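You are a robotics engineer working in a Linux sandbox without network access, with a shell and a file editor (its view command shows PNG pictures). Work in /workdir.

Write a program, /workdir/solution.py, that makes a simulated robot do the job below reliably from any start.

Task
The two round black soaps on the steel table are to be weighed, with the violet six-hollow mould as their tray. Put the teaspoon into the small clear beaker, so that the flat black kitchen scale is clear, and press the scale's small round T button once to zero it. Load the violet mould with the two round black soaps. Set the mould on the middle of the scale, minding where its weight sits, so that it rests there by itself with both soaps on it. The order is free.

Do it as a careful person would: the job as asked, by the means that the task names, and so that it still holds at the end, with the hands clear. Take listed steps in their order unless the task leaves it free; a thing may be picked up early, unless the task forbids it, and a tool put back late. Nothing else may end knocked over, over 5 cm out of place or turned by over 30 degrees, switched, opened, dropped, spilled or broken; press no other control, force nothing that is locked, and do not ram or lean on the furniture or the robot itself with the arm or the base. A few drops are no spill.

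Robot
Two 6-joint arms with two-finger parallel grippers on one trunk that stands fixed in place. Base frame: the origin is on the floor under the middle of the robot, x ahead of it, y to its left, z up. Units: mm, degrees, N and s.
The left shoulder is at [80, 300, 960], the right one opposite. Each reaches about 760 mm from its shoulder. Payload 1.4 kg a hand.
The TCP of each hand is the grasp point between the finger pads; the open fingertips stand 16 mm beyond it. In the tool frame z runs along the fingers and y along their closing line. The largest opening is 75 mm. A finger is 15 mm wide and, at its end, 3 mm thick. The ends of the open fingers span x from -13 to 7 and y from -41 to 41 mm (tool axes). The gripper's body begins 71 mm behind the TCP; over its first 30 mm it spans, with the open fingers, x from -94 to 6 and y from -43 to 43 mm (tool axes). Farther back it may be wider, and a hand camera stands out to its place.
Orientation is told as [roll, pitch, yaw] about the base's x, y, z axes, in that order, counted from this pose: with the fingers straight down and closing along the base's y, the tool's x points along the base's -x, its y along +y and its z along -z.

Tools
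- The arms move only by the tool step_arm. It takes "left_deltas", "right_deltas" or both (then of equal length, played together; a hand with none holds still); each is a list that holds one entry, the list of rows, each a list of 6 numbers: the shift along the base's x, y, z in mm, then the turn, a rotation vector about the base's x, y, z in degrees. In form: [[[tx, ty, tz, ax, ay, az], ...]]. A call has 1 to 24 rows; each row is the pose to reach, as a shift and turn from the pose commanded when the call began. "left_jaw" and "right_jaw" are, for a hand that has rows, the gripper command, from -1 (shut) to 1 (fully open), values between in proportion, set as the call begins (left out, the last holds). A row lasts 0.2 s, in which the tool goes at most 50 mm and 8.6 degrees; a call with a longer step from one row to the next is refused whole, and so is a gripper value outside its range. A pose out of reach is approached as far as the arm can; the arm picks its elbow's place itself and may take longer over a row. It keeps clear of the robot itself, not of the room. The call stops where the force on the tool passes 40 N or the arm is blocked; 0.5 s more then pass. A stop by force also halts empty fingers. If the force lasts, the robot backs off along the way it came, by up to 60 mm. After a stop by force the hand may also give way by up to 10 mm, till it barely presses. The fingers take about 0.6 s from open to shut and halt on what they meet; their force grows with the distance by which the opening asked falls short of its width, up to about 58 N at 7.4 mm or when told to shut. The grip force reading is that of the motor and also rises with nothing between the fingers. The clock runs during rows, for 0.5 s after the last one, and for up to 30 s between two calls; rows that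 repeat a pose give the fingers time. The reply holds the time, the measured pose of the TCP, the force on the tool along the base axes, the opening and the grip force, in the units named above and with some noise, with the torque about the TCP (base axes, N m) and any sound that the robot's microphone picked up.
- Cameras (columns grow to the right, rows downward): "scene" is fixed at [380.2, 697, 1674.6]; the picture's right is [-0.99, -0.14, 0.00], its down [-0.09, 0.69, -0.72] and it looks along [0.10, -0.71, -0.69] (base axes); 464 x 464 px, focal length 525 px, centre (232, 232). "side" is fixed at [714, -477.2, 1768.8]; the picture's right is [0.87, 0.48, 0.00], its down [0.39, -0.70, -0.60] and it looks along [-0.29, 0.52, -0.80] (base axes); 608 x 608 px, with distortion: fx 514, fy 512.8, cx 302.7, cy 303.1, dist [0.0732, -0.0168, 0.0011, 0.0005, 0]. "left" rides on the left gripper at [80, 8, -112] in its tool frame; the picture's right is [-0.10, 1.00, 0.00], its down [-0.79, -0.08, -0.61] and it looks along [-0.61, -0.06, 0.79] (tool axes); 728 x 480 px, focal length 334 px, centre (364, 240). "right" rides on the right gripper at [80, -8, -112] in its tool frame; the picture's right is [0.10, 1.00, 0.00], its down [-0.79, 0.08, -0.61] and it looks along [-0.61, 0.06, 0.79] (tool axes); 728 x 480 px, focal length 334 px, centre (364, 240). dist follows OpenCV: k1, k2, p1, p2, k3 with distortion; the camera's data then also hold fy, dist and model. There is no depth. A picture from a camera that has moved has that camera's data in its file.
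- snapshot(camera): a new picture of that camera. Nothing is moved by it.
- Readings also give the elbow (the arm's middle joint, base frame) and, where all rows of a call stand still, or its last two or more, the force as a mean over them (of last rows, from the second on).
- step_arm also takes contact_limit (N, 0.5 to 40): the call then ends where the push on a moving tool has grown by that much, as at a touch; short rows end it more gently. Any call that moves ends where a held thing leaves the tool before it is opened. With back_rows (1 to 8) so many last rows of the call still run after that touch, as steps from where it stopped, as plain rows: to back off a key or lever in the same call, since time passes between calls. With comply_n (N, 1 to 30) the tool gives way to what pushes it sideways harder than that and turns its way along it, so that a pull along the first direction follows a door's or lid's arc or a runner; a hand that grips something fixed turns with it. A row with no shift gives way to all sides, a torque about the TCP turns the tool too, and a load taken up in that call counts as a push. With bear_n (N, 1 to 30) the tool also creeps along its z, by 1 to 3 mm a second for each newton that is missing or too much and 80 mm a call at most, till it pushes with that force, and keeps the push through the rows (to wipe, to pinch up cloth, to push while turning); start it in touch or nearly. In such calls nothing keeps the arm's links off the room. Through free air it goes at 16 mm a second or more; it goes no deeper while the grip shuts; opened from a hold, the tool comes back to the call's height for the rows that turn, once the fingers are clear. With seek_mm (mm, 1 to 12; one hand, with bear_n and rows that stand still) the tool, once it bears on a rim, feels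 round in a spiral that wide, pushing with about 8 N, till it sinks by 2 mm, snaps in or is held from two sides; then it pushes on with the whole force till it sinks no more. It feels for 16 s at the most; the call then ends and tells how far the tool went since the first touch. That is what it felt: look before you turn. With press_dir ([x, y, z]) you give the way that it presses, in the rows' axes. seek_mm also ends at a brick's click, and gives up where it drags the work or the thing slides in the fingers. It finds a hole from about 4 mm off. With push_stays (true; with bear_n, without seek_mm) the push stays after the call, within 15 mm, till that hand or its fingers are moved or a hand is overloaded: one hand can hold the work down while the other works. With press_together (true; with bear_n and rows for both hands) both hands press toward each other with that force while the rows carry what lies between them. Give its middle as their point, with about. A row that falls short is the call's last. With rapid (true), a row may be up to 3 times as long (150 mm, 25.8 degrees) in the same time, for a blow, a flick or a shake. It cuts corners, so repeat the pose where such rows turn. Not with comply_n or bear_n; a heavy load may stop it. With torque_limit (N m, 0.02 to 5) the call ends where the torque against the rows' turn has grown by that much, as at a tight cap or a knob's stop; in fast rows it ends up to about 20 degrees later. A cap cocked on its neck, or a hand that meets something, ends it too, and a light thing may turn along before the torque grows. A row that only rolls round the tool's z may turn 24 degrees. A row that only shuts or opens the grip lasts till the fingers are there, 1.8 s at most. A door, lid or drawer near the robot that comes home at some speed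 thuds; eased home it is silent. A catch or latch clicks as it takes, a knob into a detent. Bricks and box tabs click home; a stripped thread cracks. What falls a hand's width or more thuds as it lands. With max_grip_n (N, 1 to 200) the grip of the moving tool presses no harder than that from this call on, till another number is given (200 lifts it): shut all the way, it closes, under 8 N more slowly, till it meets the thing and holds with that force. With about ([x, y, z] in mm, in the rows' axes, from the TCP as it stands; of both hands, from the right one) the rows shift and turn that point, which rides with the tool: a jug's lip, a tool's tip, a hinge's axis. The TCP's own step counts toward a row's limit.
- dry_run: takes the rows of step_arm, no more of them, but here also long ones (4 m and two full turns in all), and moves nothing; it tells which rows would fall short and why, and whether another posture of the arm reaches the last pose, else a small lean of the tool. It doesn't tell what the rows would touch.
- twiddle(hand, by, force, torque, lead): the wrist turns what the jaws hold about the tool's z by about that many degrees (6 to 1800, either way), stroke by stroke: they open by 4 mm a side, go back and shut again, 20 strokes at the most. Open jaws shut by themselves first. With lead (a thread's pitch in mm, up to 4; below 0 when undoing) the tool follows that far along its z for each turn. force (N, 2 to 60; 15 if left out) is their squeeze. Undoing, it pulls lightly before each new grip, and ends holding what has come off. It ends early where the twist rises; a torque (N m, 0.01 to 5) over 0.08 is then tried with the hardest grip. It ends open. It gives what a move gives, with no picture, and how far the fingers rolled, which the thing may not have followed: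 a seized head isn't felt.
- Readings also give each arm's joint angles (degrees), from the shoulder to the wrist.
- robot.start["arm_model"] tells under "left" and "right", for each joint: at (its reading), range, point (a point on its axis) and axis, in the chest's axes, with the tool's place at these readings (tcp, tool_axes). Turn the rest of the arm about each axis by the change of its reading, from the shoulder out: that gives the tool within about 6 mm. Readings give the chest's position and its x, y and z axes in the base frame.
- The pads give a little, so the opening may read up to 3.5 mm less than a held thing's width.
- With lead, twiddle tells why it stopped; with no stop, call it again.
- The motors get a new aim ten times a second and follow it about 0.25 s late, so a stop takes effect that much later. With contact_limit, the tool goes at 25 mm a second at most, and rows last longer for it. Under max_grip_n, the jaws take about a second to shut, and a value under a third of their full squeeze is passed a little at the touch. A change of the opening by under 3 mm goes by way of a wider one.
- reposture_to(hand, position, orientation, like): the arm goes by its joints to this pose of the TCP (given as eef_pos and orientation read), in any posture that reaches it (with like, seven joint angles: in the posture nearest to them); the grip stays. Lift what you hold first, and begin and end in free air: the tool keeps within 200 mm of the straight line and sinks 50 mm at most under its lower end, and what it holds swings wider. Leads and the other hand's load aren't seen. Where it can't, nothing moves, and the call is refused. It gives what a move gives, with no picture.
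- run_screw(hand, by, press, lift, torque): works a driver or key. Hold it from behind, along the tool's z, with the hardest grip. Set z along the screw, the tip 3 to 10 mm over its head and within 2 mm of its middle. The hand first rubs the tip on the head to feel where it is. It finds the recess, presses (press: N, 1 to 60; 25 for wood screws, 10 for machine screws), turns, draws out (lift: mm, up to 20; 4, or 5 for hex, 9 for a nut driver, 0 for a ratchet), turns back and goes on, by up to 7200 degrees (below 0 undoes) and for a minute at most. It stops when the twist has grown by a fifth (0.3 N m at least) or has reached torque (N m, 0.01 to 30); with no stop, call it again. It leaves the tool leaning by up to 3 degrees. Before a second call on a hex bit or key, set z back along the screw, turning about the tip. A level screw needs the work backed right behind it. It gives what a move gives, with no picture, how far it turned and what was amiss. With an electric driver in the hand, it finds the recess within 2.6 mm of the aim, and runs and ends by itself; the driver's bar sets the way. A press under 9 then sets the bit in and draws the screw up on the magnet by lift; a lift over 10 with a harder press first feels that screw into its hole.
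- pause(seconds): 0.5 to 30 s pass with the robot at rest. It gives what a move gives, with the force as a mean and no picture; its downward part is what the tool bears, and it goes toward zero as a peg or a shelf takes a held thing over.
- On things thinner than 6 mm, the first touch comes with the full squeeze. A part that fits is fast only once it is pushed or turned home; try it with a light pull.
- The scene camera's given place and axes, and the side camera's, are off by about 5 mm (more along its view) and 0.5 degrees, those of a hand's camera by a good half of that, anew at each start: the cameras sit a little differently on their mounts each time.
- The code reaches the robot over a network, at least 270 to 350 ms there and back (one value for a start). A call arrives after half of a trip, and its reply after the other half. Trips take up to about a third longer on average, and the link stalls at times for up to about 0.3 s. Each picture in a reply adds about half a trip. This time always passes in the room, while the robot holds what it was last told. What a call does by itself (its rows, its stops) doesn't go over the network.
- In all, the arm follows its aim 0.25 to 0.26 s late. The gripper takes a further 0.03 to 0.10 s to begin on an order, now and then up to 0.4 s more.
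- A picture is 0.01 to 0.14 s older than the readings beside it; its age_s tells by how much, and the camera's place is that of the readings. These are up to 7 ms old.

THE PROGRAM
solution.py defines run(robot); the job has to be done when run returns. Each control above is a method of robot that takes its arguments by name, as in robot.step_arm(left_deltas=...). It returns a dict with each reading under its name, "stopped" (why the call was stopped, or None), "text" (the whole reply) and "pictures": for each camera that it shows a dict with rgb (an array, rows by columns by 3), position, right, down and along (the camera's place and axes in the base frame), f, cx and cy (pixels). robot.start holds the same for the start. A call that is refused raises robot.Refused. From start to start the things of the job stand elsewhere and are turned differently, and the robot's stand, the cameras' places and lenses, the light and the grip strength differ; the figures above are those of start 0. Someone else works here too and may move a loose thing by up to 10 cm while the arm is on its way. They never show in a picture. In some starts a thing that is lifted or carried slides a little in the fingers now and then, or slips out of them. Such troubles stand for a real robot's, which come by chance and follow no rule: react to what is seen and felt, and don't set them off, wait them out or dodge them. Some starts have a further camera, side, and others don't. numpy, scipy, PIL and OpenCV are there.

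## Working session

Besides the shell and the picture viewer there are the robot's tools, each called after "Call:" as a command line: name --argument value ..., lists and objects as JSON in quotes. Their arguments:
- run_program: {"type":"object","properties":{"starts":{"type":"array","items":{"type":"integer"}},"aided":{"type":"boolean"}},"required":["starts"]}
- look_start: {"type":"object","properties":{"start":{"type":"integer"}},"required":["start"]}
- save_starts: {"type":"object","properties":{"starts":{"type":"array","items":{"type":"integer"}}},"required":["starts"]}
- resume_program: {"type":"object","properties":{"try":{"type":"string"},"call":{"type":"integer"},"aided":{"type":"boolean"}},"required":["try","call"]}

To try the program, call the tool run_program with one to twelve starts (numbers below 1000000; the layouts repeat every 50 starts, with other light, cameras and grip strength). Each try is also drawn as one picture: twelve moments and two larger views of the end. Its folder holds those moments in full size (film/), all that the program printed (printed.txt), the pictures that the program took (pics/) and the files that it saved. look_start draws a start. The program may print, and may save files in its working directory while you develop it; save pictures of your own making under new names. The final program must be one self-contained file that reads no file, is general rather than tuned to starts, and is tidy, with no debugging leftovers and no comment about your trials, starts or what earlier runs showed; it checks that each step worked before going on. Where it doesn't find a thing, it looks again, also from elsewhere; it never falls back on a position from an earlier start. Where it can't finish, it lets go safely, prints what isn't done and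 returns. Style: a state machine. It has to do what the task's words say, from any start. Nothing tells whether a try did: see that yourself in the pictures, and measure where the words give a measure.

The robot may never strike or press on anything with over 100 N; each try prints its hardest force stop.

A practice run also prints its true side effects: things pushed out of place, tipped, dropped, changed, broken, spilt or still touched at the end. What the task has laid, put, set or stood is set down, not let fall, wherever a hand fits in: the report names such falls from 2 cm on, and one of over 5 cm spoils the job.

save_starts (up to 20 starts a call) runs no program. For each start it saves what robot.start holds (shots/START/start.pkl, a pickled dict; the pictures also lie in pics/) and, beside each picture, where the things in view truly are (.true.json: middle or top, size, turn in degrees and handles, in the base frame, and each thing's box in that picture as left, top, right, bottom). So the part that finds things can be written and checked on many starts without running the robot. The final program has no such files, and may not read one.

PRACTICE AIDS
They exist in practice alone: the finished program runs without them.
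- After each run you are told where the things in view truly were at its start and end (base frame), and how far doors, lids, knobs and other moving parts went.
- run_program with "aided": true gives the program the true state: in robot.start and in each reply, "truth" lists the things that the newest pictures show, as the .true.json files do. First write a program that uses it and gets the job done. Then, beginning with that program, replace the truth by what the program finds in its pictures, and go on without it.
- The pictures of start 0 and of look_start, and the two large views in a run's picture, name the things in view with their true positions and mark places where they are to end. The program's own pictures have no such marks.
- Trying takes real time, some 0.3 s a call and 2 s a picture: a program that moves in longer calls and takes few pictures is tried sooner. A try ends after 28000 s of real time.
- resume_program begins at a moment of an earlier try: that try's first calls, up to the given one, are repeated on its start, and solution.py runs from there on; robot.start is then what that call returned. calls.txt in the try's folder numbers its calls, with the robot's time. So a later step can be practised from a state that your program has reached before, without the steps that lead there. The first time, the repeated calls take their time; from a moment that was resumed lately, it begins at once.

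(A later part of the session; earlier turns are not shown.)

```bash
cd /workdir; cat src/a_core.py
```

```text
"""Weigh two soaps in their mould: clear the scale, zero it, load the mould and set it on the pan.

Units are mm, degrees and N. Poses are 4 x 4 matrices in the base frame.
"""
from collections import Counter, namedtuple
from functools import lru_cache, partial
from itertools import product

import cv2
import numpy as np
from scipy.ndimage import map_coordinates
from scipy.optimize import linprog

HANDS = ("left", "right")
X, Y, Z = np.eye(3)
NO_LOAD = (0.0, np.zeros(3))


class Setback(Exception):
    """A step did not work out. Names the things whose places are in doubt since."""

    def __init__(self, why, *doubted):
        super().__init__(why)
        self.doubted = doubted


# ---------------------------------------------------------------- geometry

def unit(v):
    return v / (np.linalg.norm(v, axis=-1, keepdims=True) + 1e-12)


def wrap(angle, period=360.0):
    return (angle + period / 2) % period - period / 2


def heading(v):
    return np.degrees(np.arctan2(v[..., 1], v[..., 0]))


def spin(axis, angle):
    """Rotations about the base axis 0, 1 or 2; the angle may be an array."""
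    a = np.radians(np.asarray(angle, float))
    i, j = (axis + 1) % 3, (axis + 2) % 3
    R = np.zeros(a.shape + (3, 3))
    R[..., axis, axis] = 1
    R[..., i, i] = R[..., j, j] = np.cos(a)
    R[..., j, i] = np.sin(a)
    R[..., i, j] = -np.sin(a)
    return R


def turn(vector):
    return cv2.Rodrigues(np.radians(np.asarray(vector, float)))[0]


def turn_vector(R):
    w = np.array([R[2, 1] - R[1, 2], R[0, 2] - R[2, 0], R[1, 0] - R[0, 1]]) / 2
    return unit(w) * np.degrees(np.arctan2(np.linalg.norm(w), (np.trace(R) - 1) / 2))


def pose(p=(0, 0, 0), R=np.eye(3)):
    p, R = np.asarray(p, float), np.asarray(R, float)
    T = np.zeros(np.broadcast_shapes(p.shape[:-1], R.shape[:-2]) + (4, 4))
    T[..., :3, :3], T[..., :3, 3], T[..., 3, 3] = R, p, 1
    return T


def inverse(T):
    return np.linalg.inv(T)


def apply(T, points):
    return np.asarray(points, float) @ np.swapaxes(T[..., :3, :3], -1, -2) + (
        T[..., None, :3, 3] if np.ndim(points) > 1 else T[..., :3, 3])


def shifted(T, shift):
    return pose(T[..., :3, 3] + shift, T[..., :3, :3])


def nudged(T, twist):
    """T shifted and turned (about its own origin) along the base axes."""
    return pose(T[..., :3, 3] + twist[:3], turn(twist[3:]) @ T[..., :3, :3])


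def twist_between(A, B):
    return np.r_[B[:3, 3] - A[:3, 3], turn_vector(B[:3, :3] @ A[:3, :3].T)]


def length(twist):
    """How long a move is, in mm of shift or in as much turn as takes the same time."""
    return max(np.linalg.norm(twist[:3]), 5.5 * np.linalg.norm(twist[3:]))


def pinch(point, R, inner):
    """The pose with the turn R that brings one of its own points to the given point."""
    return pose(point - (R @ np.asarray(inner, float)[..., None])[..., 0], R)


def hand_turn(azimuth, tilt, roll=0.0):
    """Fingers leaning by tilt from straight down toward azimuth, rolled about their length."""
    return spin(2, azimuth) @ spin(1, 180 - np.asarray(tilt, float)) @ spin(2, roll)


# ---------------------------------------------------------------- the arm's kinematics

class Chain:
    """Closed-form kinematics: base yaw, three pitch joints, side swing and roll."""

    def __init__(self, start, hand):
        model = start["arm_model"][hand]
        used = [i for i, axis in enumerate(model["axis"]) if np.any(axis)]
        points = np.array(model["point"])[used] + start["chest position"]
        axes = unit(np.array(model["axis"])[used])
        tool = pose(np.add(model["tcp"], start["chest position"]), np.array(model["tool_axes"]).T)
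        wrist = points[5] + axes[5] * ((points[4] - points[5]) @ axes[5])
        self.base = np.r_[points[0, :2], points[1, 2]]
        self.offset = np.linalg.norm(points[1, :2] - points[0, :2])
        self.links = np.linalg.norm(np.diff([points[1], points[2], points[3], wrist], axis=0), axis=1)
        self.wrist = apply(inverse(tool), wrist) * [1, 0, 1]
        q = self.joints(tool)
        self.limits = np.array(model["range"])[used] + (q - np.array(model["at"])[used])[:, None]
        spans = np.diff(self.limits[4:]) / 2
        self.limits[0], self.limits[2, 0], self.limits[4:] = (-120, 120), 10, np.hstack([-spans, spans])

    def skeleton(self, q):
        """Shoulder, elbow, wrist pitch joint and wrist centre."""
        pitch = np.radians(np.cumsum(q[..., 1:4], axis=-1))
        zero = np.zeros(q.shape[:-1] + (1,))
        out = self.offset + np.concatenate([zero, np.cumsum(self.links * np.sin(pitch), -1)], -1)
        up = np.concatenate([zero, np.cumsum(self.links * np.cos(pitch), -1)], -1)
        yaw = np.radians(q[..., :1])
        return self.base + np.stack([out * np.cos(yaw), out * np.sin(yaw), up], -1)

    def tool(self, q):
        R = spin(2, q[..., 0]) @ spin(1, q[..., 1:4].sum(-1)) @ spin(0, q[..., 4]) @ spin(2, q[..., 5])
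        return pose(self.skeleton(q)[..., 3, :] - R @ self.wrist, R)

    def joints(self, T):
        w = apply(T, self.wrist) - self.base
        yaw = heading(w)
        M = spin(2, -yaw) @ T[..., :3, :3]
        pitch = np.arctan2(M[..., 0, 2], M[..., 2, 2])
        pitch = np.where(pitch < -1, pitch + 2 * np.pi, pitch)
        a, b, c = self.links
        out = np.hypot(w[..., 0], w[..., 1]) - self.offset - c * np.sin(pitch)
        up = w[..., 2] - c * np.cos(pitch)
        bend = (out ** 2 + up ** 2 - a * a - b * b) / (2 * a * b)
        elbow = np.arccos(np.clip(bend, -1, 1))
        shoulder = np.arctan2(out, up) - np.arctan2(b * np.sin(elbow), a + b * np.cos(elbow))
        side = -np.arcsin(np.clip(M[..., 1, 2], -1, 1))
        roll = np.arctan2(M[..., 1, 0], M[..., 1, 1])
        elbow_or_gap = np.where(bend > 1, 1 - bend, elbow)
        return np.stack([yaw, *np.degrees([shoulder, elbow_or_gap, pitch - shoulder - elbow, side, roll])], -1)

    def within(self, q, margin):
        return np.clip(q, self.limits[:, 0] + margin, self.limits[:, 1] - margin)

    def margin(self, q):
        """Degrees left to the nearest joint limit; a nearly straight elbow counts as near."""
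        room = np.minimum(q - self.limits[:, 0], self.limits[:, 1] - q)
        return (room * [1, 1, 0.4, 1, 1, 1]).min(-1)


# ---------------------------------------------------------------- what is believed about the world

class Belief:
    """A Kalman filter over the errors of arms and cameras and the poses of the things."""

    def __init__(self):
        self.x, self.P, self.part = np.zeros(0), np.zeros((0, 0)), {}

    def set(self, name, mean, sigma):
        if name not in self.part:
            self.part[name] = np.arange(len(self.x), len(self.x) + len(sigma))
            self.x = np.pad(self.x, (0, len(sigma)))
            self.P = np.pad(self.P, (0, len(sigma)))
        i = self.part[name]
        self.x[i] = mean
        self.P[i, :] = self.P[:, i] = 0
        self.P[i, i] = np.square(sigma)

    def get(self, name, x=None):
        return (self.x if x is None else x)[self.part[name]]

    def fade(self, name, keep, sigma):
        i = self.part[name]
        self.x[i] *= keep
        self.P[i, :] *= keep
        self.P[:, i] *= keep
        self.P[i, i] += (1 - keep ** 2) * np.square(sigma)

    def loosen(self, name, sigma):
        i = self.part[name][:len(sigma)]
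        self.P[i, i] += np.square(sigma)

    def slope(self, function, names):
        """Jacobian of a pose-valued function of the state, as twists."""
        H, T = np.zeros((6, len(self.x))), function(self.x)
        for i in np.concatenate([self.part[name] for name in names]):
            x = self.x.copy()
            x[i] += 0.01
            H[:, i] = twist_between(T, function(x)) / 0.01
        return H

    def update(self, H, spread, twist, information):
        gain = self.P @ H.T @ inverse(spread)
        self.x = self.x + gain @ twist
        self.P = self.P - gain @ (spread - inverse(information + inverse(spread))) @ gain.T
        self.P = (self.P + self.P.T) / 2


class Arm:
    """One arm: where its hand truly is, and moves that make up for the friction of its joints."""

    FRICTION = np.array([0.18, 0.55, 0.42, 0.36, 0.28, 0.26])
    STIFFNESS = np.array([80.0, 80, 80, 10, 10, 10])
    PLAY = [0.6, 0.6, 0.6, 0.1, 0.1, 0.12]
    SAG = [0.7, 0.7, 1.6, 1.0]

    def __init__(self, robot, belief, hand):
        self.robot, self.belief, self.hand = robot, belief, hand
        self.chain = Chain(robot.start, hand)
        self.read(robot.start)
        self.aim, self.lag = self.q, np.zeros(6)
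        self.load, self.held, self.parked = NO_LOAD, None, False
        self.mount, self.reply, self.clicks = None, None, 0
        belief.set(hand + " joints", 0, [1.0, 1.0, 1.0, 2.0, 2.2, 2.8])
        belief.set(hand + " base", 0, [4, 4, 3, 0.3, 0.3, 0.1])
        belief.set(hand + " sag", self.SAG, [0.6, 1.0, 1.0, 1.0])
        belief.set(hand + " tool", 0, [1.5, 1.5, 1.5])
        belief.set(hand + " play", 0, self.PLAY)
        belief.set(hand + " mount", 0, [3, 3, 3, 0.25, 0.25, 0.25])
        self.errors = [hand + part for part in (" joints", " base", " sag", " tool", " play")]

    def read(self, reply):
        roll, pitch, yaw = reply[self.hand + "_orientation"]
        self.reading = pose(reply[self.hand + "_eef_pos"],
                            spin(2, yaw) @ spin(1, pitch) @ spin(0, roll) @ spin(1, 180))
        self.q = self.chain.joints(self.reading)
        self.width = reply[self.hand + "_gripper_width"]
        self.force = np.array(reply[self.hand + "_force"])

    def true_pose(self, q=None, x=None):
        q = self.q if q is None else q
        joints, base, sag, tool, play = (self.belief.get(name, x) for name in self.errors)
        arms = apply(self.chain.tool(q), [-43, 0, -110])[..., None, :] - self.chain.skeleton(q)
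        plane = spin(2, q[..., 0])
        swing_axis = (plane @ spin(1, q[..., 1:4].sum(-1)))[..., 0]
        bend = np.zeros(q.shape)
        bend[..., 1:4] = (arms[..., :3, :] * plane[..., None, :, 0]).sum(-1) / [1000, 1000, 200] * sag[:3]
        bend[..., 4] = (np.cross(arms[..., 3, :], -Z) * swing_axis).sum(-1) / 200 * sag[3]
        T = shifted(self.chain.tool(q + joints + bend), -self.chain.base)
        return nudged(pose(self.chain.base + base[:3], turn(base[3:])) @ T @ pose(tool), play)

    def joints_for(self, target, rounds=3):
        """The joint readings at which the hand truly is at the target."""
        q = self.chain.joints(target)
        for _ in range(rounds):
            q = self.chain.joints(target @ inverse(self.true_pose(q)) @ self.chain.tool(q))
        return q

    def margin(self, targets):
        return self.chain.margin(self.joints_for(targets, 1))

    def raised(self, T, height, margin=4.0):
        """The pose T higher up, and drawn in toward the shoulder as far as the joints ask for."""
        inward = unit((self.chain.base - T[:3, 3]) * [1, 1, 0])
        poses = shifted(T, height * Z + np.arange(0, 2 * height, 3)[:, None] * inward)
        return poses[np.minimum(self.margin(poses), margin).argmax()]

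    def step(self, rows, **options):
        if "jaw" in options:
            options[self.hand + "_jaw"] = float(np.clip(options.pop("jaw") / 37.5 - 1, -1, 1))
        before, self.parked = self.reading, False
        self.reply = self.robot.step_arm(**{self.hand + "_deltas": [np.round(rows, 3).tolist()]}, **options)
        self.read(self.reply)
        self.clicks += "click" in self.reply["text"]
        way = twist_between(before, self.reading)
        keep = np.exp(-(np.linalg.norm(way[:3]) + 4 * np.linalg.norm(way[3:])) / 150)
        self.belief.fade(self.hand + " play", keep, self.PLAY)
        return self.reply["stopped"]

    def droop(self, q):
        """How far the load in the hand bends each joint."""
        weight, centre = self.load
        steps = np.vstack([np.zeros(6), np.eye(6) * 0.01])
        heights = apply(self.chain.tool(q + steps), centre)[:, 2]
        return weight * np.degrees(np.degrees((heights[1:] - heights[0]) / 10)) / self.STIFFNESS

    def rows_to(self, aims):
        """The aims, with more between them where a step is too long for one row."""
        rows = [self.aim]
        for aim in aims:
            way = twist_between(*self.chain.tool(np.array([rows[-1], aim])))
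            rows += list(np.linspace(rows[-1], aim, int(length(way) / 44) + 2)[1:])
        return rows[1:]

    def follow(self, path, touching=False, **options):
        """Play joint readings, one a row. Tells why the arm was stopped, if it was.

        Each joint is sent ahead by its friction and its droop. What still remains
        in free air is made up for from then on."""
        last, lag, aims = self.q, self.lag, []
        for q in path:
            share = np.clip((q - last) / 0.08, -1, 1)
            lag, last = lag + share ** 2 * (np.sign(share) * self.FRICTION - lag), q
            aims.append(self.chain.within(q + lag + self.droop(q), 1.0))
        aims = self.rows_to(aims)
        for first in range(0, len(aims), 23):
            part, begin = aims[first:first + 23], self.chain.tool(self.aim)
            stopped = self.step([twist_between(begin, self.chain.tool(aim)) for aim in part + part[-1:]], **options)
            if stopped:
                self.aim, self.lag = self.q, np.zeros(6)
                return stopped
            self.aim = part[-1]
        lag = self.aim - self.droop(self.q) - self.q
        self.lag = np.clip(lag, -self.FRICTION, self.FRICTION)
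        if not touching:
            self.aim = self.aim - 0.8 * (lag - self.lag)
        return None

    def line_to(self, target, speed):
        """Joint readings along the straight way to a true pose, at so many mm a row."""
        begin, end = self.reading, self.joints_for(target)
        if self.chain.margin(end) < -4:
            raise Setback(f"the {self.hand} hand does not reach that far")
        way = twist_between(begin, self.chain.tool(end))
        count = int(length(way) / speed) + 1
        return self.chain.joints(np.array([nudged(begin, way * k / count) for k in range(1, count + 1)]))

    def go(self, path, **options):
        stopped = self.follow(path, **options)
        if stopped:
            raise Setback(f"the {self.hand} arm was stopped: {stopped}")

    def move(self, target, speed, **options):
        self.go(self.line_to(target, speed), **options)

    def settle(self, target, speed=20.0, within=1.2):
        for _ in range(4):
            self.move(target, speed)
            miss = twist_between(self.true_pose(), target)
            if np.linalg.norm(miss[:3]) < within and np.linalg.norm(miss[3:]) < 1.2:
                break

    def set_jaw(self, width, **options):
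        self.step([np.zeros(6)] * 5, jaw=width, **options)
```

```bash
cd /workdir; cat src/b_view.py src/c_room.py
```

```text
# ---------------------------------------------------------------- pictures

FINGER_OUTER = np.array([[7.1, 19.6, -44.5], [7.1, 13.3, -29.5], [7.1, 6.9, -14.5], [7.1, 5.0, -4.5],
                         [7.1, 3.3, 5.5], [7.1, 2.0, 12.5]])
FINGER_INNER = np.array([[-32.0, 0, -21.5], [-24.4, 0, -9.5], [-18.1, 0, 0.5], [-11.0, 0, 8.5], [-6.5, 0, 13.5]])
FINGER_REST = np.array([[7.1, 0, 16], [-6, 0, 16], [7.1, 0, -60], [7.1, 27, -58], [-60, 0, -40]])


def finger_points(points, width, side):
    return (points + [0, width / 2, 0]) * [1, side, 1]


class Edges:
    """Points on a thing's edges. Across each, a feature of the picture falls along the normal
    (a step) or peaks (a ridge). The real edge may lie off them by slack."""

    def __init__(self, points, tangents, normals, feature, ridge=False, weight=1.0, slack=0.0):
        self.points, self.tangents, self.normals = points, unit(tangents), normals
        self.feature, self.ridge, self.weight, self.slack = feature, ridge, weight, slack

    @classmethod
    def chain(cls, corners, normal, feature, step=4.0, **options):
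        """Along a polyline; without a normal, the feature falls to the right of a level line."""
        corners = np.asarray(corners, float)
        along = np.r_[0, np.cumsum(np.linalg.norm(np.diff(corners, axis=0), axis=1))]
        count = max(int(along[-1] / step), 2)
        at = (np.arange(count) + 0.5) * along[-1] / count
        place = lambda s: np.stack([np.interp(s, along, corners[:, k]) for k in range(3)], 1)
        tangents = unit(place(at + step / 4) - place(at - step / 4))
        normals = np.cross(tangents, Z) if normal is None else np.tile(normal, (count, 1))
        return cls(place(at), tangents, normals, feature, **options)

    def only(self, chosen):
        return Edges(self.points[chosen], self.tangents[chosen], self.normals[chosen],
                     self.feature, self.ridge, self.weight, self.slack)


def ring(centre, radius, first=0.0, last=360.0):
    a = np.radians(np.linspace(first, last, 97))
    return np.asarray(centre, float) + radius * np.stack([np.cos(a), np.sin(a), 0 * a], 1)


def rounded_box(centre, half_x, half_y, radius):
    corners = [ring(np.add(centre, [sx * (half_x - radius), sy * (half_y - radius), 0]), radius, 90 * k, 90 * k + 90)
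               for k, (sx, sy) in enumerate(((1, 1), (-1, 1), (-1, -1), (1, -1)))]
    return np.vstack(corners + [corners[0][:1]])


class View:
    """A picture with its camera, whose true pose is a function of the belief."""

    def __init__(self, name, picture, belief, arm=None):
        self.name, self.belief, self.arm = name, belief, arm
        self.rgb = np.asarray(picture["rgb"])[..., :3].astype(np.float32)
        left, _, right = np.linalg.svd(np.array([picture[k] for k in ("right", "down", "along")], float).T)
        self.given = pose(picture["position"], left @ right)
        self.focal = np.array([picture["f"], picture.get("fy", picture["f"])], float)
        self.centre = np.array([picture["cx"], picture["cy"]], float) - 0.5
        self.distortion = picture.get("dist")
        self.features = {}
        self.free = np.ones(self.rgb.shape[:2], np.uint8)
        if arm is None:
            self.errors = [name]
            if name not in belief.part:
                belief.set(name, 0, [5, 5, 10, 0.5, 0.5, 0.5])
        else:
            if arm.mount is None:
                arm.mount = inverse(arm.reading) @ self.given
            self.q = arm.chain.joints(self.given @ inverse(arm.mount))
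            self.width = arm.width
            self.errors = arm.errors + [name + " mount"]

    def on_hand(self, x=None):
        return nudged(self.arm.mount, self.belief.get(self.name + " mount", x))

    def camera(self, x=None):
        if self.arm is None:
            return self.given @ nudged(np.eye(4), self.belief.get(self.name, x))
        return self.arm.true_pose(self.q, x) @ self.on_hand(x)

    def project(self, points, camera=None):
        camera = self.camera() if camera is None else camera
        d = (points - camera[:3, 3]) @ camera[:3, :3]
        uv = np.where(d[..., 2:] > 5, d[..., :2] / np.maximum(d[..., 2:], 5), 9.0)
        if self.distortion is not None:
            k1, k2, p1, p2, k3 = self.distortion
            u, v = uv[..., 0], uv[..., 1]
            r = np.minimum(u * u + v * v, 1.5)
            gain = 1 + r * (k1 + r * (k2 + r * k3))
            uv = np.stack([u * gain + 2 * p1 * u * v + p2 * (r + 2 * u * u),
                           v * gain + 2 * p2 * u * v + p1 * (r + 2 * v * v)], -1)
        return uv * self.focal + self.centre

    def hide(self, pixels, border=5):
        hull = cv2.convexHull(np.clip(pixels, -3000, 3000).astype(np.int32))
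        cv2.fillConvexPoly(self.free, hull, 0)
        cv2.polylines(self.free, [hull], True, 0, 2 * border)

    def hide_balls(self, balls):
        camera = self.camera()
        depths = (balls[:, :3] - camera[:3, 3]) @ camera[:3, 2]
        for (u, v), depth, radius in zip(self.project(balls[:, :3], camera), depths, balls[:, 3]):
            if depth > 60:
                cv2.circle(self.free, (int(u), int(v)), int((radius + 6) * self.focal[0] / depth), 0, -1)

    def hide_fingers(self):
        for side in (-1, 1):
            points = finger_points(np.vstack([FINGER_OUTER, FINGER_INNER, FINGER_REST]), self.width, side)
            self.hide(self.project(points, self.on_hand()))
        rail = np.array([[x, y, -45] for x in (-92, -120) for y in (-80, 80)] + [[7, -75, -60], [7, 75, -60]])
        self.free[int(self.project(rail, self.on_hand())[:, 1].min()):] = 0

    def sees(self, pixels):
        return self.sample(self.free, pixels, 0) > 0.99

    @staticmethod
    def sample(image, pixels, outside=np.nan):
        return map_coordinates(image, [pixels[..., 1], pixels[..., 0]], np.float32, 1, cval=outside)

    def feature(self, name):
        """A number for each pixel, scaled so that a clear edge steps by about 1. 'dark' is 'light' negated."""
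        if name not in self.features:
            r, g, b = cv2.split(cv2.GaussianBlur(self.rgb, (0, 0), 0.8))
            self.features[name] = {
                "violet": lambda: (np.minimum(r, b) - 0.7 * g) / 40,
                "light": lambda: np.log((r + g + b) / 3 + 25),
                "dark": lambda: -np.log((r + g + b) / 3 + 25),
                "black": lambda: -np.log(np.minimum((r + g + b) / 3 + 4 * np.maximum(np.minimum(r, b) - g - 6, 0), 170) + 25),
                "orange": lambda: (r - b - 0.25 * r - 12) / 25,
                "green": lambda: np.maximum(g - (r + b) / 2, -12) / 16,
            }[name]()
        return self.features[name]

    def across(self, edges, camera):
        """Where the edge points show, and the edges' normals there."""
        at = self.project(edges.points, camera)
        tangent = unit(self.project(edges.points + 0.3 * edges.tangents, camera) - at)
        normal = tangent[:, ::-1] * [1, -1]
        outward = self.project(edges.points + 0.3 * edges.normals, camera) - at
        return at, normal * np.where((outward * normal).sum(1) < 0, -1, 1)[:, None]

    def measure(self, edges, camera, reach):
        """For each edge point: its slope over the camera's twist, the offset to the picture's edge, its strength."""
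        at, normal = self.across(edges, camera)
        s = np.arange(-reach - 3, reach + 3.01, 0.5)
        pixels = at[:, None] + s[:, None] * normal[:, None]
        profile = np.where(self.sees(pixels), self.sample(self.feature(edges.feature), pixels), np.nan)
        if edges.ridge:
            response = profile[:, 6:-6] - np.maximum(profile[:, :-12], profile[:, 12:])
        else:
            response = profile[:, 4:-8] - profile[:, 8:-4]
        s = s[6:-6]
        visible = np.isfinite(response[:, len(s) // 2])
        response = np.nan_to_num(response)
        k = np.clip((np.sqrt(np.maximum(response, 0)) * np.exp(-0.4 * (s / reach) ** 2)).argmax(1), 1, len(s) - 2)
        a, b, c = (response[np.arange(len(k)), k + j] for j in (-1, 0, 1))
        offset = s[k] + 0.5 * np.clip(0.5 * (a - c) / np.minimum(a - 2 * b + c, -1e-6), -1, 1)
        ray = edges.points - camera[:3, 3]
        d = ray @ camera[:3, :3]
        depth = np.maximum(d[:, 2:], 5)
        pull = normal * self.focal / depth
        pull = np.c_[pull, -(pull * d[:, :2] / depth).sum(1)] @ camera[:3, :3].T
        return (-np.c_[pull, np.radians(np.cross(ray, pull))], offset, np.where(visible, b, np.nan),
                edges.slack * self.focal[0] / depth[:, 0])

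    def shift_to_match(self, outline, camera, reach=72):
        """Coarse search for a camera that is off by some degrees. Gives the twist to try first."""
        best, fields = (-np.inf, None), {}
        for name in {edges.feature for edges in outline}:
            smooth = cv2.GaussianBlur(self.feature(name), (0, 0), 3)
            slopes = np.stack([cv2.Sobel(smooth, cv2.CV_32F, 1, 0), cv2.Sobel(smooth, cv2.CV_32F, 0, 1)]) / 8
            slopes *= self.free / (np.hypot(*slopes) + 0.04)
            fields[name] = np.pad(slopes, ((0, 0), (reach, reach), (reach, reach)))
        for roll in (-6, -3, 0, 3, 6):
            for ahead in (-12, 0, 12):
                twist = np.r_[camera[:3, 2] * ahead, camera[:3, 2] * roll]
                score, spots = np.zeros((reach + 1, reach + 1), np.float32), []
                for edges in outline:
                    at, normal = self.across(edges, nudged(camera, twist))
                    inside = ((at > 0) & (at < np.array(self.free.shape[::-1]) - 1)).all(1)
                    spots.append(at[inside])
                    for (u, v), n in zip(at[inside].astype(int), normal[inside] * edges.weight):
                        patch = fields[edges.feature][:, v:v + 2 * reach + 1:2, u:u + 2 * reach + 1:2]
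                        score -= n[0] * patch[0] + n[1] * patch[1]
                if score.max() > best[0] and score.max() > 0:
                    shift = 2.0 * np.array(np.unravel_index(score.argmax(), score.shape))[::-1] - reach
                    was = np.vstack(spots).mean(0)
                    rays = unit(np.c_[(np.array([was + shift, was]) - self.centre) / self.focal, [1, 1]])
                    best = score.max(), twist + np.r_[0, 0, 0, camera[:3, :3] @ np.degrees(np.cross(*rays))]
        return best[1]

    def scores(self, kind, centre, reach):
        """How well a thing matches at each yaw on a level grid of places round the centre."""
        outline_for, yaws, cell, mark = kind.outline, kind.yaws, kind.cell, kind.mark
        camera = self.camera()
        eye = camera[:3, 3] - centre
        pad = int(max(np.abs(e.points[:, :2]).max() for e in outline_for(eye)) * 1.5 / cell) + 2
        nx, ny = 2 * (np.asarray(reach) / cell).astype(int) + 1
        grid = np.stack(np.meshgrid(np.arange(nx + 2 * pad) - pad - nx // 2, np.arange(ny + 2 * pad) - pad - ny // 2,
                                    [0], indexing="ij"), -1)[:, :, 0] * cell + centre
        blur = max(0.35 * cell * self.focal[0] / np.linalg.norm(eye), 0.3)

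        @lru_cache(None)
        def flat(feature, level):
            pixels = self.project(grid + level * Z, camera)
            return (self.sample(cv2.GaussianBlur(self.feature(feature), (0, 0), blur), pixels, 0),
                    cv2.erode(self.sees(pixels).astype(np.uint8), np.ones((5, 5))))

        @lru_cache(None)
        def response(feature, ridge, level, direction):
            image, seen = flat(feature, level)
            across, along = np.tensordot(spin(2, -direction)[:2, :2], np.mgrid[-5:6, -5:6], 1)

            def strip(offset):
                kernel = np.exp(-0.5 * ((across - offset) / 0.6) ** 2 - 0.5 * (along / 1.8) ** 2)
                return cv2.filter2D(image, -1, kernel / kernel.sum())

            if ridge:
                rise = np.maximum(strip(0) - np.maximum(strip(-3), strip(3)), -0.01)
            else:
                rise = (strip(-1.3) - strip(1.3)) / 5
            return seen * rise / (np.abs(rise) + 0.03)

        total = np.zeros((len(yaws), nx, ny), np.float32)
        for score, R in zip(total, spin(2, yaws)):
            outline = outline_for(eye @ R)
            for edges in outline:
                points, directions = edges.points @ R.T, np.round(heading(edges.normals @ R.T) / 20) % 18 * 20
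                cells = np.round(points[:, :2] / cell).astype(int) + pad
                for (i, j), level, direction in zip(cells, 3 * np.round(points[:, 2] / 3), directions):
                    score += edges.weight * response(edges.feature, edges.ridge, level, direction)[i:i + nx, j:j + ny]
            score /= sum(e.weight * len(e.points) for e in outline)
        if mark:
            feature, height, radius = mark
            disc = cv2.getStructuringElement(cv2.MORPH_ELLIPSE, (2 * int(radius / cell) + 1,) * 2)
            total *= 0.5 + 0.5 * np.clip(cv2.dilate(np.multiply(*flat(feature, height)), disc), 0, 1)[pad:-pad, pad:-pad]
        return grid[pad:-pad, pad:-pad], total

    def fit(self, outline, relative, names, coarse=False, reach=None, needed=0.6, fewest=25):
        """Match an outline to the picture and, if enough of it is there, let the belief learn from it.

        relative(x) is the camera's pose in the outline's frame. Tells whether it matched."""
        camera = relative(self.belief.x)
        H = self.belief.slope(relative, names)
        spread = H @ self.belief.P @ H.T + np.diag(np.square([0.25, 0.25, 0.25, 0.04, 0.04, 0.04]))
        twist = self.shift_to_match(outline, camera) if coarse else np.zeros(6)
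        if twist is None:
            return False
        reach = reach or (16 if self.arm else 7)
        for width in np.geomspace(reach, 3 if self.arm else 2, 8).round():
            parts = [self.measure(edges, nudged(camera, twist), width) for edges in outline]
            J, offset, strength, slack = (np.concatenate(column) for column in zip(*parts))
            seen = np.isfinite(strength)
            trust = np.clip(np.nan_to_num(strength) / 0.1 - 0.4, 0, 1)
            trust *= np.concatenate([np.full(len(e.points), e.weight) for e in outline])
            weights = trust
            for _ in range(5):
                weights = weights / (max(width / 2, 1.2) ** 2 + (2 * slack) ** 2)
                information, pull = (J.T * weights) @ J, (J.T * weights) @ offset
                change = np.linalg.solve(information + inverse(spread), pull - inverse(spread) @ twist)
                miss = offset - J @ change
                weights = trust / (1 + (miss / np.hypot(max(width / 3, 0.8), slack)) ** 2) ** 2
            twist = twist_between(camera, nudged(nudged(camera, twist), change))
        found = (np.abs(miss) < np.hypot(1.3, slack)) & (np.nan_to_num(strength) > 0.07)
        share = found.sum() / max(seen.sum(), 1) if found.sum() >= fewest else 0.0
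        if share < needed or twist @ inverse(spread) @ twist > 60:
            return False
        self.belief.update(H, spread, twist, information)
        return True

    def fit_fingers(self):
        outline = [Edges.chain(finger_points(points, self.width, side), np.array([0, side * way, 0]), "dark", 2.0)
                   for side in (-1, 1) for points, way in ((FINGER_OUTER, 1), (FINGER_INNER, -1))]
        return self.fit(outline, self.on_hand, [self.name + " mount"], reach=25)

    def fit_thing(self, name, outline, **options):
        return self.fit(outline, lambda x: inverse(place_of(self.belief, name, x)) @ self.camera(x),
                        self.errors + [name, "table"], **options)


def place_of(belief, name, x=None):
    """A thing's frame: its origin is under its middle, on what it stands on."""
    px, py, yaw, height, rise_x, rise_y = belief.get(name, x)
    return pose([px, py, belief.get("table", x)[0] + height], spin(1, -rise_x) @ spin(0, rise_y) @ spin(2, yaw))


# ---------------------------------------------------------------- keeping clear

#         half length, half width, corner radius, height
SIZES = {"scale": (110, 85, 20, 18), "mould": (86, 125.5, 12, 30), "beaker": (37, 37, 37, 95),
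         "soap": (32.5, 32.5, 32.5, 24), "spoon": (70, 14, 14, 14), "handle": (58, 58, 58, 135)}
HOLLOWED = {"beaker": {"wall": 4}, "handle": {"floor": 90}}


def gap_to(size, points, wall=np.inf, floor=-np.inf):
    """Signed distance from points, in a thing's frame, to the upright prism that holds it, or to its wall."""
    half_x, half_y, radius, height = size
    dx, dy = np.abs(points[..., 0]) - half_x + radius, np.abs(points[..., 1]) - half_y + radius
    aside = np.hypot(np.maximum(dx, 0), np.maximum(dy, 0)) + np.minimum(np.maximum(dx, dy), 0) - radius
    aside, above = np.maximum(aside, -aside - wall), np.maximum(points[..., 2] - height, floor - points[..., 2])
    return np.hypot(np.maximum(aside, 0), np.maximum(above, 0)) + np.minimum(np.maximum(aside, above), 0)


def beads(first, last, count):
    """A row of balls, each given as x, y, z, radius."""
    return np.linspace(first, last, count)


def fingertip_balls(width):
    return np.array([[x, side * (width / 2 + 1.5), z, 1.5] for side in (-1, 1)
                     for x, z in ((5.5, 14.5), (-5, 14.5), (5.5, 2), (-15, 2))])


def hand_balls(width):
    """The hand behind its fingertips, with its camera and wrist."""
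    half = width / 2
    side = np.vstack([beads([4, half + 3, -10, 3], [-2, half + 13, -52, 10], 4),
                      beads([-21, half + 3, -10, 3], [-30, half + 5, -22, 4], 2),
                      beads([-45, half + 6, -34, 6], [-84, half + 8, -56, 10], 3),
                      beads([-14, 28, -78, 22], [-74, 28, -78, 22], 3)])
    return np.vstack([side, side * [1, -1, 1, 1], beads([-44, 0, -115, 45], [-44, 0, -175, 48], 2),
                      beads([25, 0, -102, 9], [62, 0, -112, 9], 3), beads([88, -6, -118, 15], [88, 6, -118, 15], 2)])


class Room:
    """The table and the things on it, each a frame and a kind."""

    def __init__(self, table, solids):
        self.table, self.solids = table, [(inverse(frame), kind) for frame, kind in solids]

    def distance(self, points):
        least = points[..., 2] - self.table
        for into, kind in self.solids:
            inside = points @ into[:3, :3].T + into[:3, 3]
            least = np.minimum(least, gap_to(SIZES[kind], inside, **HOLLOWED.get(kind, {})))
        return least

    def gap(self, T, balls):
        """Least distance to anything from balls that ride on the poses T."""
        return (self.distance(apply(T, balls[:, :3])) - balls[:, 3]).min(-1)


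def moved_balls(T, balls):
    return np.c_[apply(T, balls[:, :3]), balls[:, 3]]


def combinations(*choices):
    return [column.ravel() for column in np.meshgrid(*choices, indexing="ij")]


def whole_hand(width):
    return np.vstack([fingertip_balls(width), hand_balls(width)])


def joint_line(arm, first, last, speed):
    """Joint readings after first up to last, at about so many mm a row."""
    poses = arm.chain.tool(np.linspace(first, last, 9))
    longest = max(length(twist_between(a, b)) for a, b in zip(poses, poses[1:]))
    return np.linspace(first, last, int(8 * longest / speed) + 2)[1:]


def route(arm, goal, room, balls, speed):
    """The joint readings along the shortest way to a true pose that keeps well clear."""
    def stops(T):
        return [[]] + [[arm.chain.within(arm.joints_for(arm.raised(T, by)), 2.5)] for by in (30, 60, 110, 180)]

    end, best = arm.chain.within(arm.joints_for(goal), 1.5), (-np.inf, None)
    for first, second in product(stops(arm.true_pose()), stops(goal)):
        corners = [arm.q, *first, *second, end]
        path = np.vstack([joint_line(arm, a, b, speed) for a, b in zip(corners, corners[1:])])
        gaps = room.gap(arm.true_pose(np.vstack([arm.q, path])), balls)
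        steps = np.arange(len(gaps))
        wanted = np.minimum(28, np.minimum(gaps[0] + 8 * steps, gaps[-1] + 8 * steps[::-1]))
        merit = (gaps - wanted).min() - 0.15 * len(path)
        if merit > best[0]:
            best = merit, path
    return best[1]


def strain(arm, room, balls, *poses):
    """For each set of hand poses: 0 if all are easy, more near a joint's end or a thing, inf if one can't be."""
    margin = np.min([arm.margin(T) for T in poses], 0)
    gap, near = np.zeros(margin.shape), margin > 2
    gap[near] = np.min([room.gap(T[near], balls) for T in poses], 0)
    return np.where(gap > 2, np.maximum(8 - margin, 0) + np.maximum(10 - gap, 0), np.inf)


def viewpoint(arm, point, room, balls, swing, distance):
    """A hand pose whose camera has the point in the clear part of its picture, from about swing to the side."""
    turned, tilt, away = combinations(np.arange(-60, 61, 15), np.arange(0, 46, 5), distance + np.arange(-40, 281, 40))
    R = hand_turn(heading(point - arm.chain.base) + turned, tilt)
    T = pinch(point, R, [80, 0, -112] + away[:, None] * unit(np.array([-0.35, 0, 1])))
    cost = np.abs(turned - swing) * 0.6 + np.abs(tilt - 12) + np.abs(away - distance) * 0.15
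    cost += 50 * np.maximum(5 - arm.margin(T), 0) + 10 * np.maximum(35 - room.gap(T, balls), 0)
    return T[cost.argmin()]
```

```bash
cd /workdir; cat src/d_things.py src/e_world.py
```

```text
# ---------------------------------------------------------------- what the things look like
# Each outline is in the thing's frame and depends on where the eye is in that frame.

HOLLOWS = [(x, y) for x in (-40.5, 40.5) for y in (-79, 0, 79)]
MOULD_EDGES = [Edges.chain(rounded_box([0, 0, 30], 86, 125.5, 12), None, "violet", 6)] + [
    Edges.chain(ring([x, y, 30], 33)[::-1], None, "violet", 7) for x, y in HOLLOWS]
SCALE_RIM = Edges.chain(rounded_box([0, 0, 18], 110, 85, 20), None, "black", 5, slack=0.4)
SCALE_DISPLAY = Edges.chain(rounded_box([-86.5, 0, 18], 12.5, 31, 1), None, "green", 3, weight=2.0)
BEAKER_EDGES = [Edges.chain(ring([0, 0, z], r), None, "dark", 3.5, ridge=True, slack=0.8)
                for r, z in ((34.8, 95), (24, 0.5))]

#                         along, half width, height
SPOON_SHAPE = np.array([[-69, 3.0, 3], [-65, 4.6, 3], [-55, 4.8, 3], [-40, 4.3, 3.5], [-30, 3.9, 5], [0, 2.8, 10],
                        [18, 2.5, 13], [25, 4, 11], [32, 11, 10], [40, 14, 9.5], [48, 14.5, 9], [58, 12.5, 8],
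                        [66, 7.5, 7], [70, 2, 7]])
OVERTURNED_SPOON_SHAPE = np.c_[SPOON_SHAPE[:, :2], 16 - SPOON_SHAPE @ [0.07, 0, 1]]


def mould_outline(eye):
    return MOULD_EDGES


def scale_outline(eye):
    return [SCALE_RIM.only(((eye - SCALE_RIM.points) * SCALE_RIM.normals).sum(1) < 10), SCALE_DISPLAY]


def beaker_outline(eye):
    return BEAKER_EDGES


def soap_outline(eye):
    """The far top edge and the flanks; on the near side the soap merges with its mirror image."""
    toward = heading(eye)
    aside = np.degrees(np.arccos(32.3 / max(np.hypot(*eye[:2]), 33)))
    outline = [Edges.chain(ring([0, 0, 21], 31.7, toward + aside, toward + 360 - aside), None, "black", 2.5, slack=1.2)]
    for angle in (toward - aside, toward + aside):
        out = spin(2, angle) @ X
        outline.append(Edges.chain([32.3 * out + 2 * Z, 32.3 * out + 20 * Z], out, "black", 3, slack=0.6))
    return outline


def spoon_outline(eye, shape=SPOON_SHAPE):
    rim = np.vstack([shape * [1, -1, 1], shape[::-1]])
    return [Edges.chain(rim, None, "light", 3, slack=0.6 + 1.5 * (1 - unit(eye)[2]) ** 2)]


def spoon_stencils(yaw):
    """For the bowl and the handle: weights on a 2 mm grid, above 0 on the spoon and below 0 round it."""
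    along, across = np.tensordot(spin(2, -yaw)[:2, :2], 2 * np.mgrid[-44:45, -44:45], 1)
    outside = np.hypot(np.maximum(np.abs(across) - np.interp(along, *SPOON_SHAPE.T[:2]), 0),
                       np.maximum(np.abs(along) - 70, 0))
    for part in (along > 22, along < 22):
        on, around = part & (outside < 2), part & (outside > 7) & (outside < 15)
        yield on / on.sum() - 1.5 * around / around.sum()


Kind = namedtuple("Kind", "outline yaws cell score share mark", defaults=[None])
KINDS = {"mould": Kind(mould_outline, np.arange(-90, 90, 3), 3.0, 0.35, 0.5),
         "scale": Kind(scale_outline, np.arange(-180, 180, 4), 3.0, 0.45, 0.55),
         "beaker": Kind(beaker_outline, [0], 1.5, 0.33, 0.45),
         "soap": Kind(soap_outline, [0], 2.0, 0.55, 0.6, ("orange", 21, 22)),
         "spoon": Kind(spoon_outline, np.arange(-180, 180, 4), 1.5, 0.5, 0.45)}
OVERTURNED = {"soap": KINDS["soap"]._replace(mark=None),
              "spoon": KINDS["spoon"]._replace(outline=partial(spoon_outline, shape=OVERTURNED_SPOON_SHAPE))}
SOAPS = ("soap 1", "soap 2")
THINGS = ("mould", "scale", *SOAPS, "beaker", "spoon")
PAN = np.array([18.0, 0, 18])
BUTTON = np.array([-86.0, -55, 21])


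def kind_of(name):
    return name.split()[0]


def footprint(kind):
    """Points round and under a thing's foot, in its frame."""
    half_x, half_y, radius, _ = SIZES[kind]
    rim = Edges.chain(rounded_box([0, 0, 0], half_x, half_y, radius), None, None, 10).points
    return np.vstack([rim * share for share in (1, 0.8, 0.6, 0.4, 0.2)])


def body_balls(name):
    """Points round the foot and the top of a thing, in its frame."""
    half_x, half_y, radius, height = SIZES[kind_of(name)]
    foot = Edges.chain(rounded_box([0, 0, 0], half_x, half_y, radius), None, None, 16).points
    return np.pad(np.vstack([foot, foot + height * Z]), ((0, 0), (0, 1)))


# ---------------------------------------------------------------- the world as it is believed to be

TABLE = 900.0
WORK_AREA = (np.array([590.0, 20, TABLE]), (220, 540))
Hold = namedtuple("Hold", "name frame origin")


class World:
    """Both arms, the cameras and the things whose places are known."""

    def __init__(self, robot):
        self.robot, self.belief = robot, Belief()
        self.belief.set("table", TABLE, [2.0])
        self.arms = {hand: Arm(robot, self.belief, hand) for hand in HANDS}
        self.fixed = {camera: None for camera in robot.start["pictures"] if camera not in HANDS}
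        self.first, self.known, self.fallen, self.faint = None, set(), set(), set()
        self.looks = {name: KINDS[kind_of(name)] for name in THINGS}
        for hand, arm in self.arms.items():
            View(hand, robot.start["pictures"][hand], self.belief, arm).fit_fingers()

    def place(self, name):
        return place_of(self.belief, name)

    def height(self, name):
        return self.belief.get(name)[3]

    def put(self, name, T, sigma=4.0):
        """Believe a thing to rest at about this place and heading, level or propped up on another."""
        yaw, kind = heading(T[:3, 0]), kind_of(name)
        foot = footprint(kind) @ spin(2, yaw).T
        ground = self.ground(T[:3, 3] + foot, name)
        rests = np.tile([ground[0], 0, 0], (5, 1))
        if np.ptp(ground) > 0:
            planes = np.c_[np.ones(len(foot)), np.radians(foot[:, :2])]
            middles = 0.2 * np.array([0 * X, X, -X, Y, -Y]) * SIZES[kind][:3] @ spin(2, yaw).T
            rests = np.array([linprog([1, *np.radians(middle[:2])], -planes, -ground, bounds=(None, None)).x
                              for middle in middles])
        doubt = 0.5 * np.ptp(rests, axis=0) + 0.3 * np.abs(rests[0, 1:]).max() + [0.4, 0.01, 0.01]
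        turned = sigma if len(KINDS[kind].yaws) > 1 else 0.01
        self.belief.set(name, [*T[:2, 3], yaw, *rests[0]], [sigma, sigma, turned, *doubt])
        self.known.add(name)

    def over(self, name, points):
        """How far outside a thing's footprint the points lie; below 0 inside."""
        return gap_to(SIZES[kind_of(name)], apply(inverse(self.place(name)), points) * [1, 1, 0] - 999 * Z)

    def ground(self, points, name):
        """The height over the table at which a thing would rest at these points."""
        height = np.zeros(np.shape(points)[:-1])
        for support in {"scale": (), "beaker": (), "mould": ("scale",)}.get(name, ("scale", "mould")):
            if support in self.known:
                top = self.height(support) + SIZES[support][3]
                height = np.where(self.over(support, points) < 0, top, height)
        return height

    def room(self, *skip):
        """What a hand has to keep clear of.

        Till the tall beaker is found it may stand anywhere, and a spoon that is not elsewhere may stick out of it."""
        held = {arm.held.name for arm in self.arms.values() if arm.held}
        solids = [(self.place(name), kind_of(name)) for name in sorted(self.known - set(skip))]
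        if "spoon" not in self.known | held:
            solids += [(frame, "handle") for frame, kind in solids if kind == "beaker"]
        unseen = "beaker" not in self.known | set(skip) and not held
        return Room(self.belief.get("table")[0] + (SIZES["beaker"][3] if unseen else 0), solids)

    def picture(self, camera):
        """A new picture, with the robot and what it holds masked out."""
        view = View(camera, self.robot.snapshot(camera=camera)["pictures"][camera], self.belief, self.arms.get(camera))
        for arm in self.arms.values():
            if arm is view.arm:
                view.hide_fingers()
            else:
                joints = np.c_[arm.chain.skeleton(arm.q), [55, 55, 45, 45]]
                links = [beads(a, b, 8) for a, b in zip(joints, joints[1:])]
                view.hide_balls(np.vstack(links + [moved_balls(arm.true_pose(), whole_hand(arm.width))]))
            if arm.held:
                view.hide(view.project(apply(arm.true_pose() @ arm.held.frame, body_balls(arm.held.name)[:, :3])))
        return view

    def track(self, view, name, **options):
        """Whether a thing shows where it is believed to be. If so, the belief learns from it."""
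        frame, eye = self.place(name), view.camera()[:3, 3]
        in_front, outline = self.room(name, "beaker", "spoon"), []
        for edges in self.looks[name].outline(apply(inverse(frame), eye)):
            points = apply(frame, edges.points)
            rays = points[:, None] + unit(eye - points)[:, None] * np.arange(6, 200, 8)[:, None]
            outline.append(edges.only(in_front.distance(rays).min(1) > 0))
        if view.fit_thing(name, outline, needed=self.looks[name].share, **options):
            return True
        return self.on_mould(name) and self.covered(view, name, frame[None, :3, 3])[0] > 0.85

    def overturned(self, name):
        return self.looks[name] is not KINDS[kind_of(name)]

    def on_mould(self, name):
        return name in SOAPS and "mould" in self.known and self.over("mould", self.place(name)[:3, 3]) < -22

    def covered(self, view, name, spots):
        """How much of the mould's violet is hidden where a soap would hide it at each of these spots."""
        mould, eye = self.place("mould"), view.camera()[:3, 3]
        points = spots[:, None] + np.vstack([ring(10 * Z, radius)[:-1:8] for radius in (9, 20)])
        rays = points - eye
        behind = eye + rays * ((apply(mould, 30 * Z) - eye) @ mould[:3, 2] / (rays @ mould[:3, 2]))[..., None]
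        pixels = view.project(points)
        usable = view.sees(pixels) & (self.over("mould", behind) < -3)
        for other in self.known & set(SOAPS) - {name}:
            middle = self.place(other)[:3, 3] + 12 * Z
            usable &= np.linalg.norm(np.cross(unit(rays), middle - eye), axis=-1) > 38
        black = usable & (view.sample(view.feature("violet"), pixels) < 1.1)
        return black.sum(1) / np.maximum(usable.sum(1), 12)

    def search_hollows(self, view, name):
        """Look for a soap that has sunk askew into the mould."""
        spots = apply(self.place("mould"), np.stack(combinations(np.arange(-60, 61, 4), np.arange(-100, 101, 4), 30), 1))
        shares = self.covered(view, name, spots)
        if shares.max() > 0.9:
            near = np.linalg.norm(spots - spots[shares.argmax()], axis=1) < 40
            self.put(name, pose(spots[near & (shares > 0.9)].mean(0)))
        return name in self.known

    def allowed(self, name, points, height):
        """Whether a thing can stand at these points, this high over the table."""
        free = np.abs(self.ground(points, name) - height) < 3
        if name == "spoon":
            free &= self.over("scale", points) < 15
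        props = {"scale" if name == "mould" else "mould"} if name in self.fallen else set()
        for other in self.known - {name, "spoon"} - props:
            if -3 < height - self.height(other) < SIZES[kind_of(other)][3] - 3:
                free &= self.over(other, points) > min(SIZES[kind_of(name)][:2]) - 14
        return free

    def candidates(self, view, name, centre, reach):
        """The best matches of a thing in a picture, each as (score, pose, looks).

        The area is searched in tiles, over each of which the line of sight changes little."""
        sides, found = [KINDS[kind_of(name)]], []
        if name in self.fallen and kind_of(name) in OVERTURNED:
            sides.append(OVERTURNED[kind_of(name)])
        tiles = np.ceil(np.multiply(reach, 3.5) / np.linalg.norm(view.camera()[:3, 3] - centre)).astype(int)
        half = np.divide(reach, tiles)
        sample = np.stack(combinations(*np.linspace(-half, half, 12).T, [0]), 1)
        for index in np.ndindex(*tiles):
            middle = np.r_[centre[:2] + (2 * np.array(index) + 1 - tiles) * half, TABLE]
            for height, kind in product(np.unique(self.ground(middle + sample, name).round()), sides):
                grid, scores = view.scores(kind, middle + height * Z, half + 4)
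                best = np.where(self.allowed(name, grid, height), scores.max(0), -1)
                i, j = np.unravel_index(best.argmax(), best.shape)
                found.append((best[i, j], pose(grid[i, j], spin(2, kind.yaws[scores[:, i, j].argmax()])), kind))
        return sorted(found, key=lambda match: -match[0])

    def search(self, view, name, centre, reach):
        """Look for a thing anew in a part of the picture."""
        self.known.discard(name)
        for score, T, kind in self.candidates(view, name, centre, reach)[:3 + 3 * (name in self.fallen)]:
            if score > kind.score:
                self.looks[name] = kind
                self.put(name, T, 10.0)
                if self.track(view, name, reach=10 if view.arm else 5):
                    return True
                self.known.discard(name)
        return name in SOAPS and name in self.fallen and "mould" in self.known and self.search_hollows(view, name)

    def overview(self, fresh=True):
        """The pictures of the fixed cameras."""
        if fresh:
            self.fixed = {camera: self.picture(camera) for camera in self.fixed}
            self.first = self.first or self.fixed
        return list(self.fixed.values())

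    def change(self, points):
        """How much the overview has changed at these points since the first one, from 0 to 1; 0.3 where hidden."""
        total, count = 0.003, 0.01
        for view, first in zip(self.fixed.values(), self.first.values()):
            step = view.feature("light") - first.feature("light")
            step = cv2.medianBlur(np.minimum(np.abs(step - np.median(step)) * 5, 1), 3)
            pixels = view.project(points)
            seen = view.sees(pixels) & first.sees(pixels)
            total, count = total + seen * view.sample(step, pixels, 0), count + seen
        return total / count

    def spoon_shows_in_beaker(self):
        """Whether something as large as the spoon's bowl has turned up low in the beaker."""
        middles = np.vstack([25 * Z, ring(25 * Z, 10)[:-1:12]])
        bowl = np.stack(combinations([-6, 0, 6], [-6, 0, 6], np.arange(-12, 13, 6)), 1)
        return self.change(self.place("beaker")[:3, 3] + middles[:, None] + bowl).mean(1).max() > 0.2

    def spot_spoon(self):
        """Look for the spoon beside the scale. On steel it is too faint to show but as a change of its shape."""
        centre, (half_x, half_y) = WORK_AREA
        grid = centre + np.moveaxis(np.mgrid[-half_x:half_x:2, -half_y:half_y:2, 2:3], 0, -1)[:, :, 0]
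        grid[..., 2] += self.ground(grid, "spoon")
        change, yaws = self.change(grid).astype(np.float32), KINDS["spoon"].yaws
        scores = np.ones((len(yaws), *change.shape), np.float32) * (self.over("scale", grid) > 0)
        for score, yaw in zip(scores, yaws):
            for stencil in spoon_stencils(yaw):
                score *= np.maximum(cv2.filter2D(change, -1, stencil), 0) ** 0.5
        k, i, j = np.unravel_index(scores.argmax(), scores.shape)
        if scores[k, i, j] > 0.25:
            self.put("spoon", pose(grid[i, j], spin(2, yaws[k])))
            self.faint.add("spoon")
            self.looks["spoon"] = KINDS["spoon"]
        return "spoon" in self.known

    def spot(self, name):
        """Whether a fixed camera shows a thing, where it was or elsewhere."""
        views = self.overview()
        if name in self.known and any([self.track(view, name) for view in views]):
            return True
        return any(self.search(view, name, *WORK_AREA) for view in views)

    def check(self, view):
        """The known things that a picture shows in their places."""
        return {name for name in THINGS if name in self.known - self.faint and self.track(view, name)}

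    def look(self, camera):
        view = self.picture(camera)
        return view, self.check(view)
```

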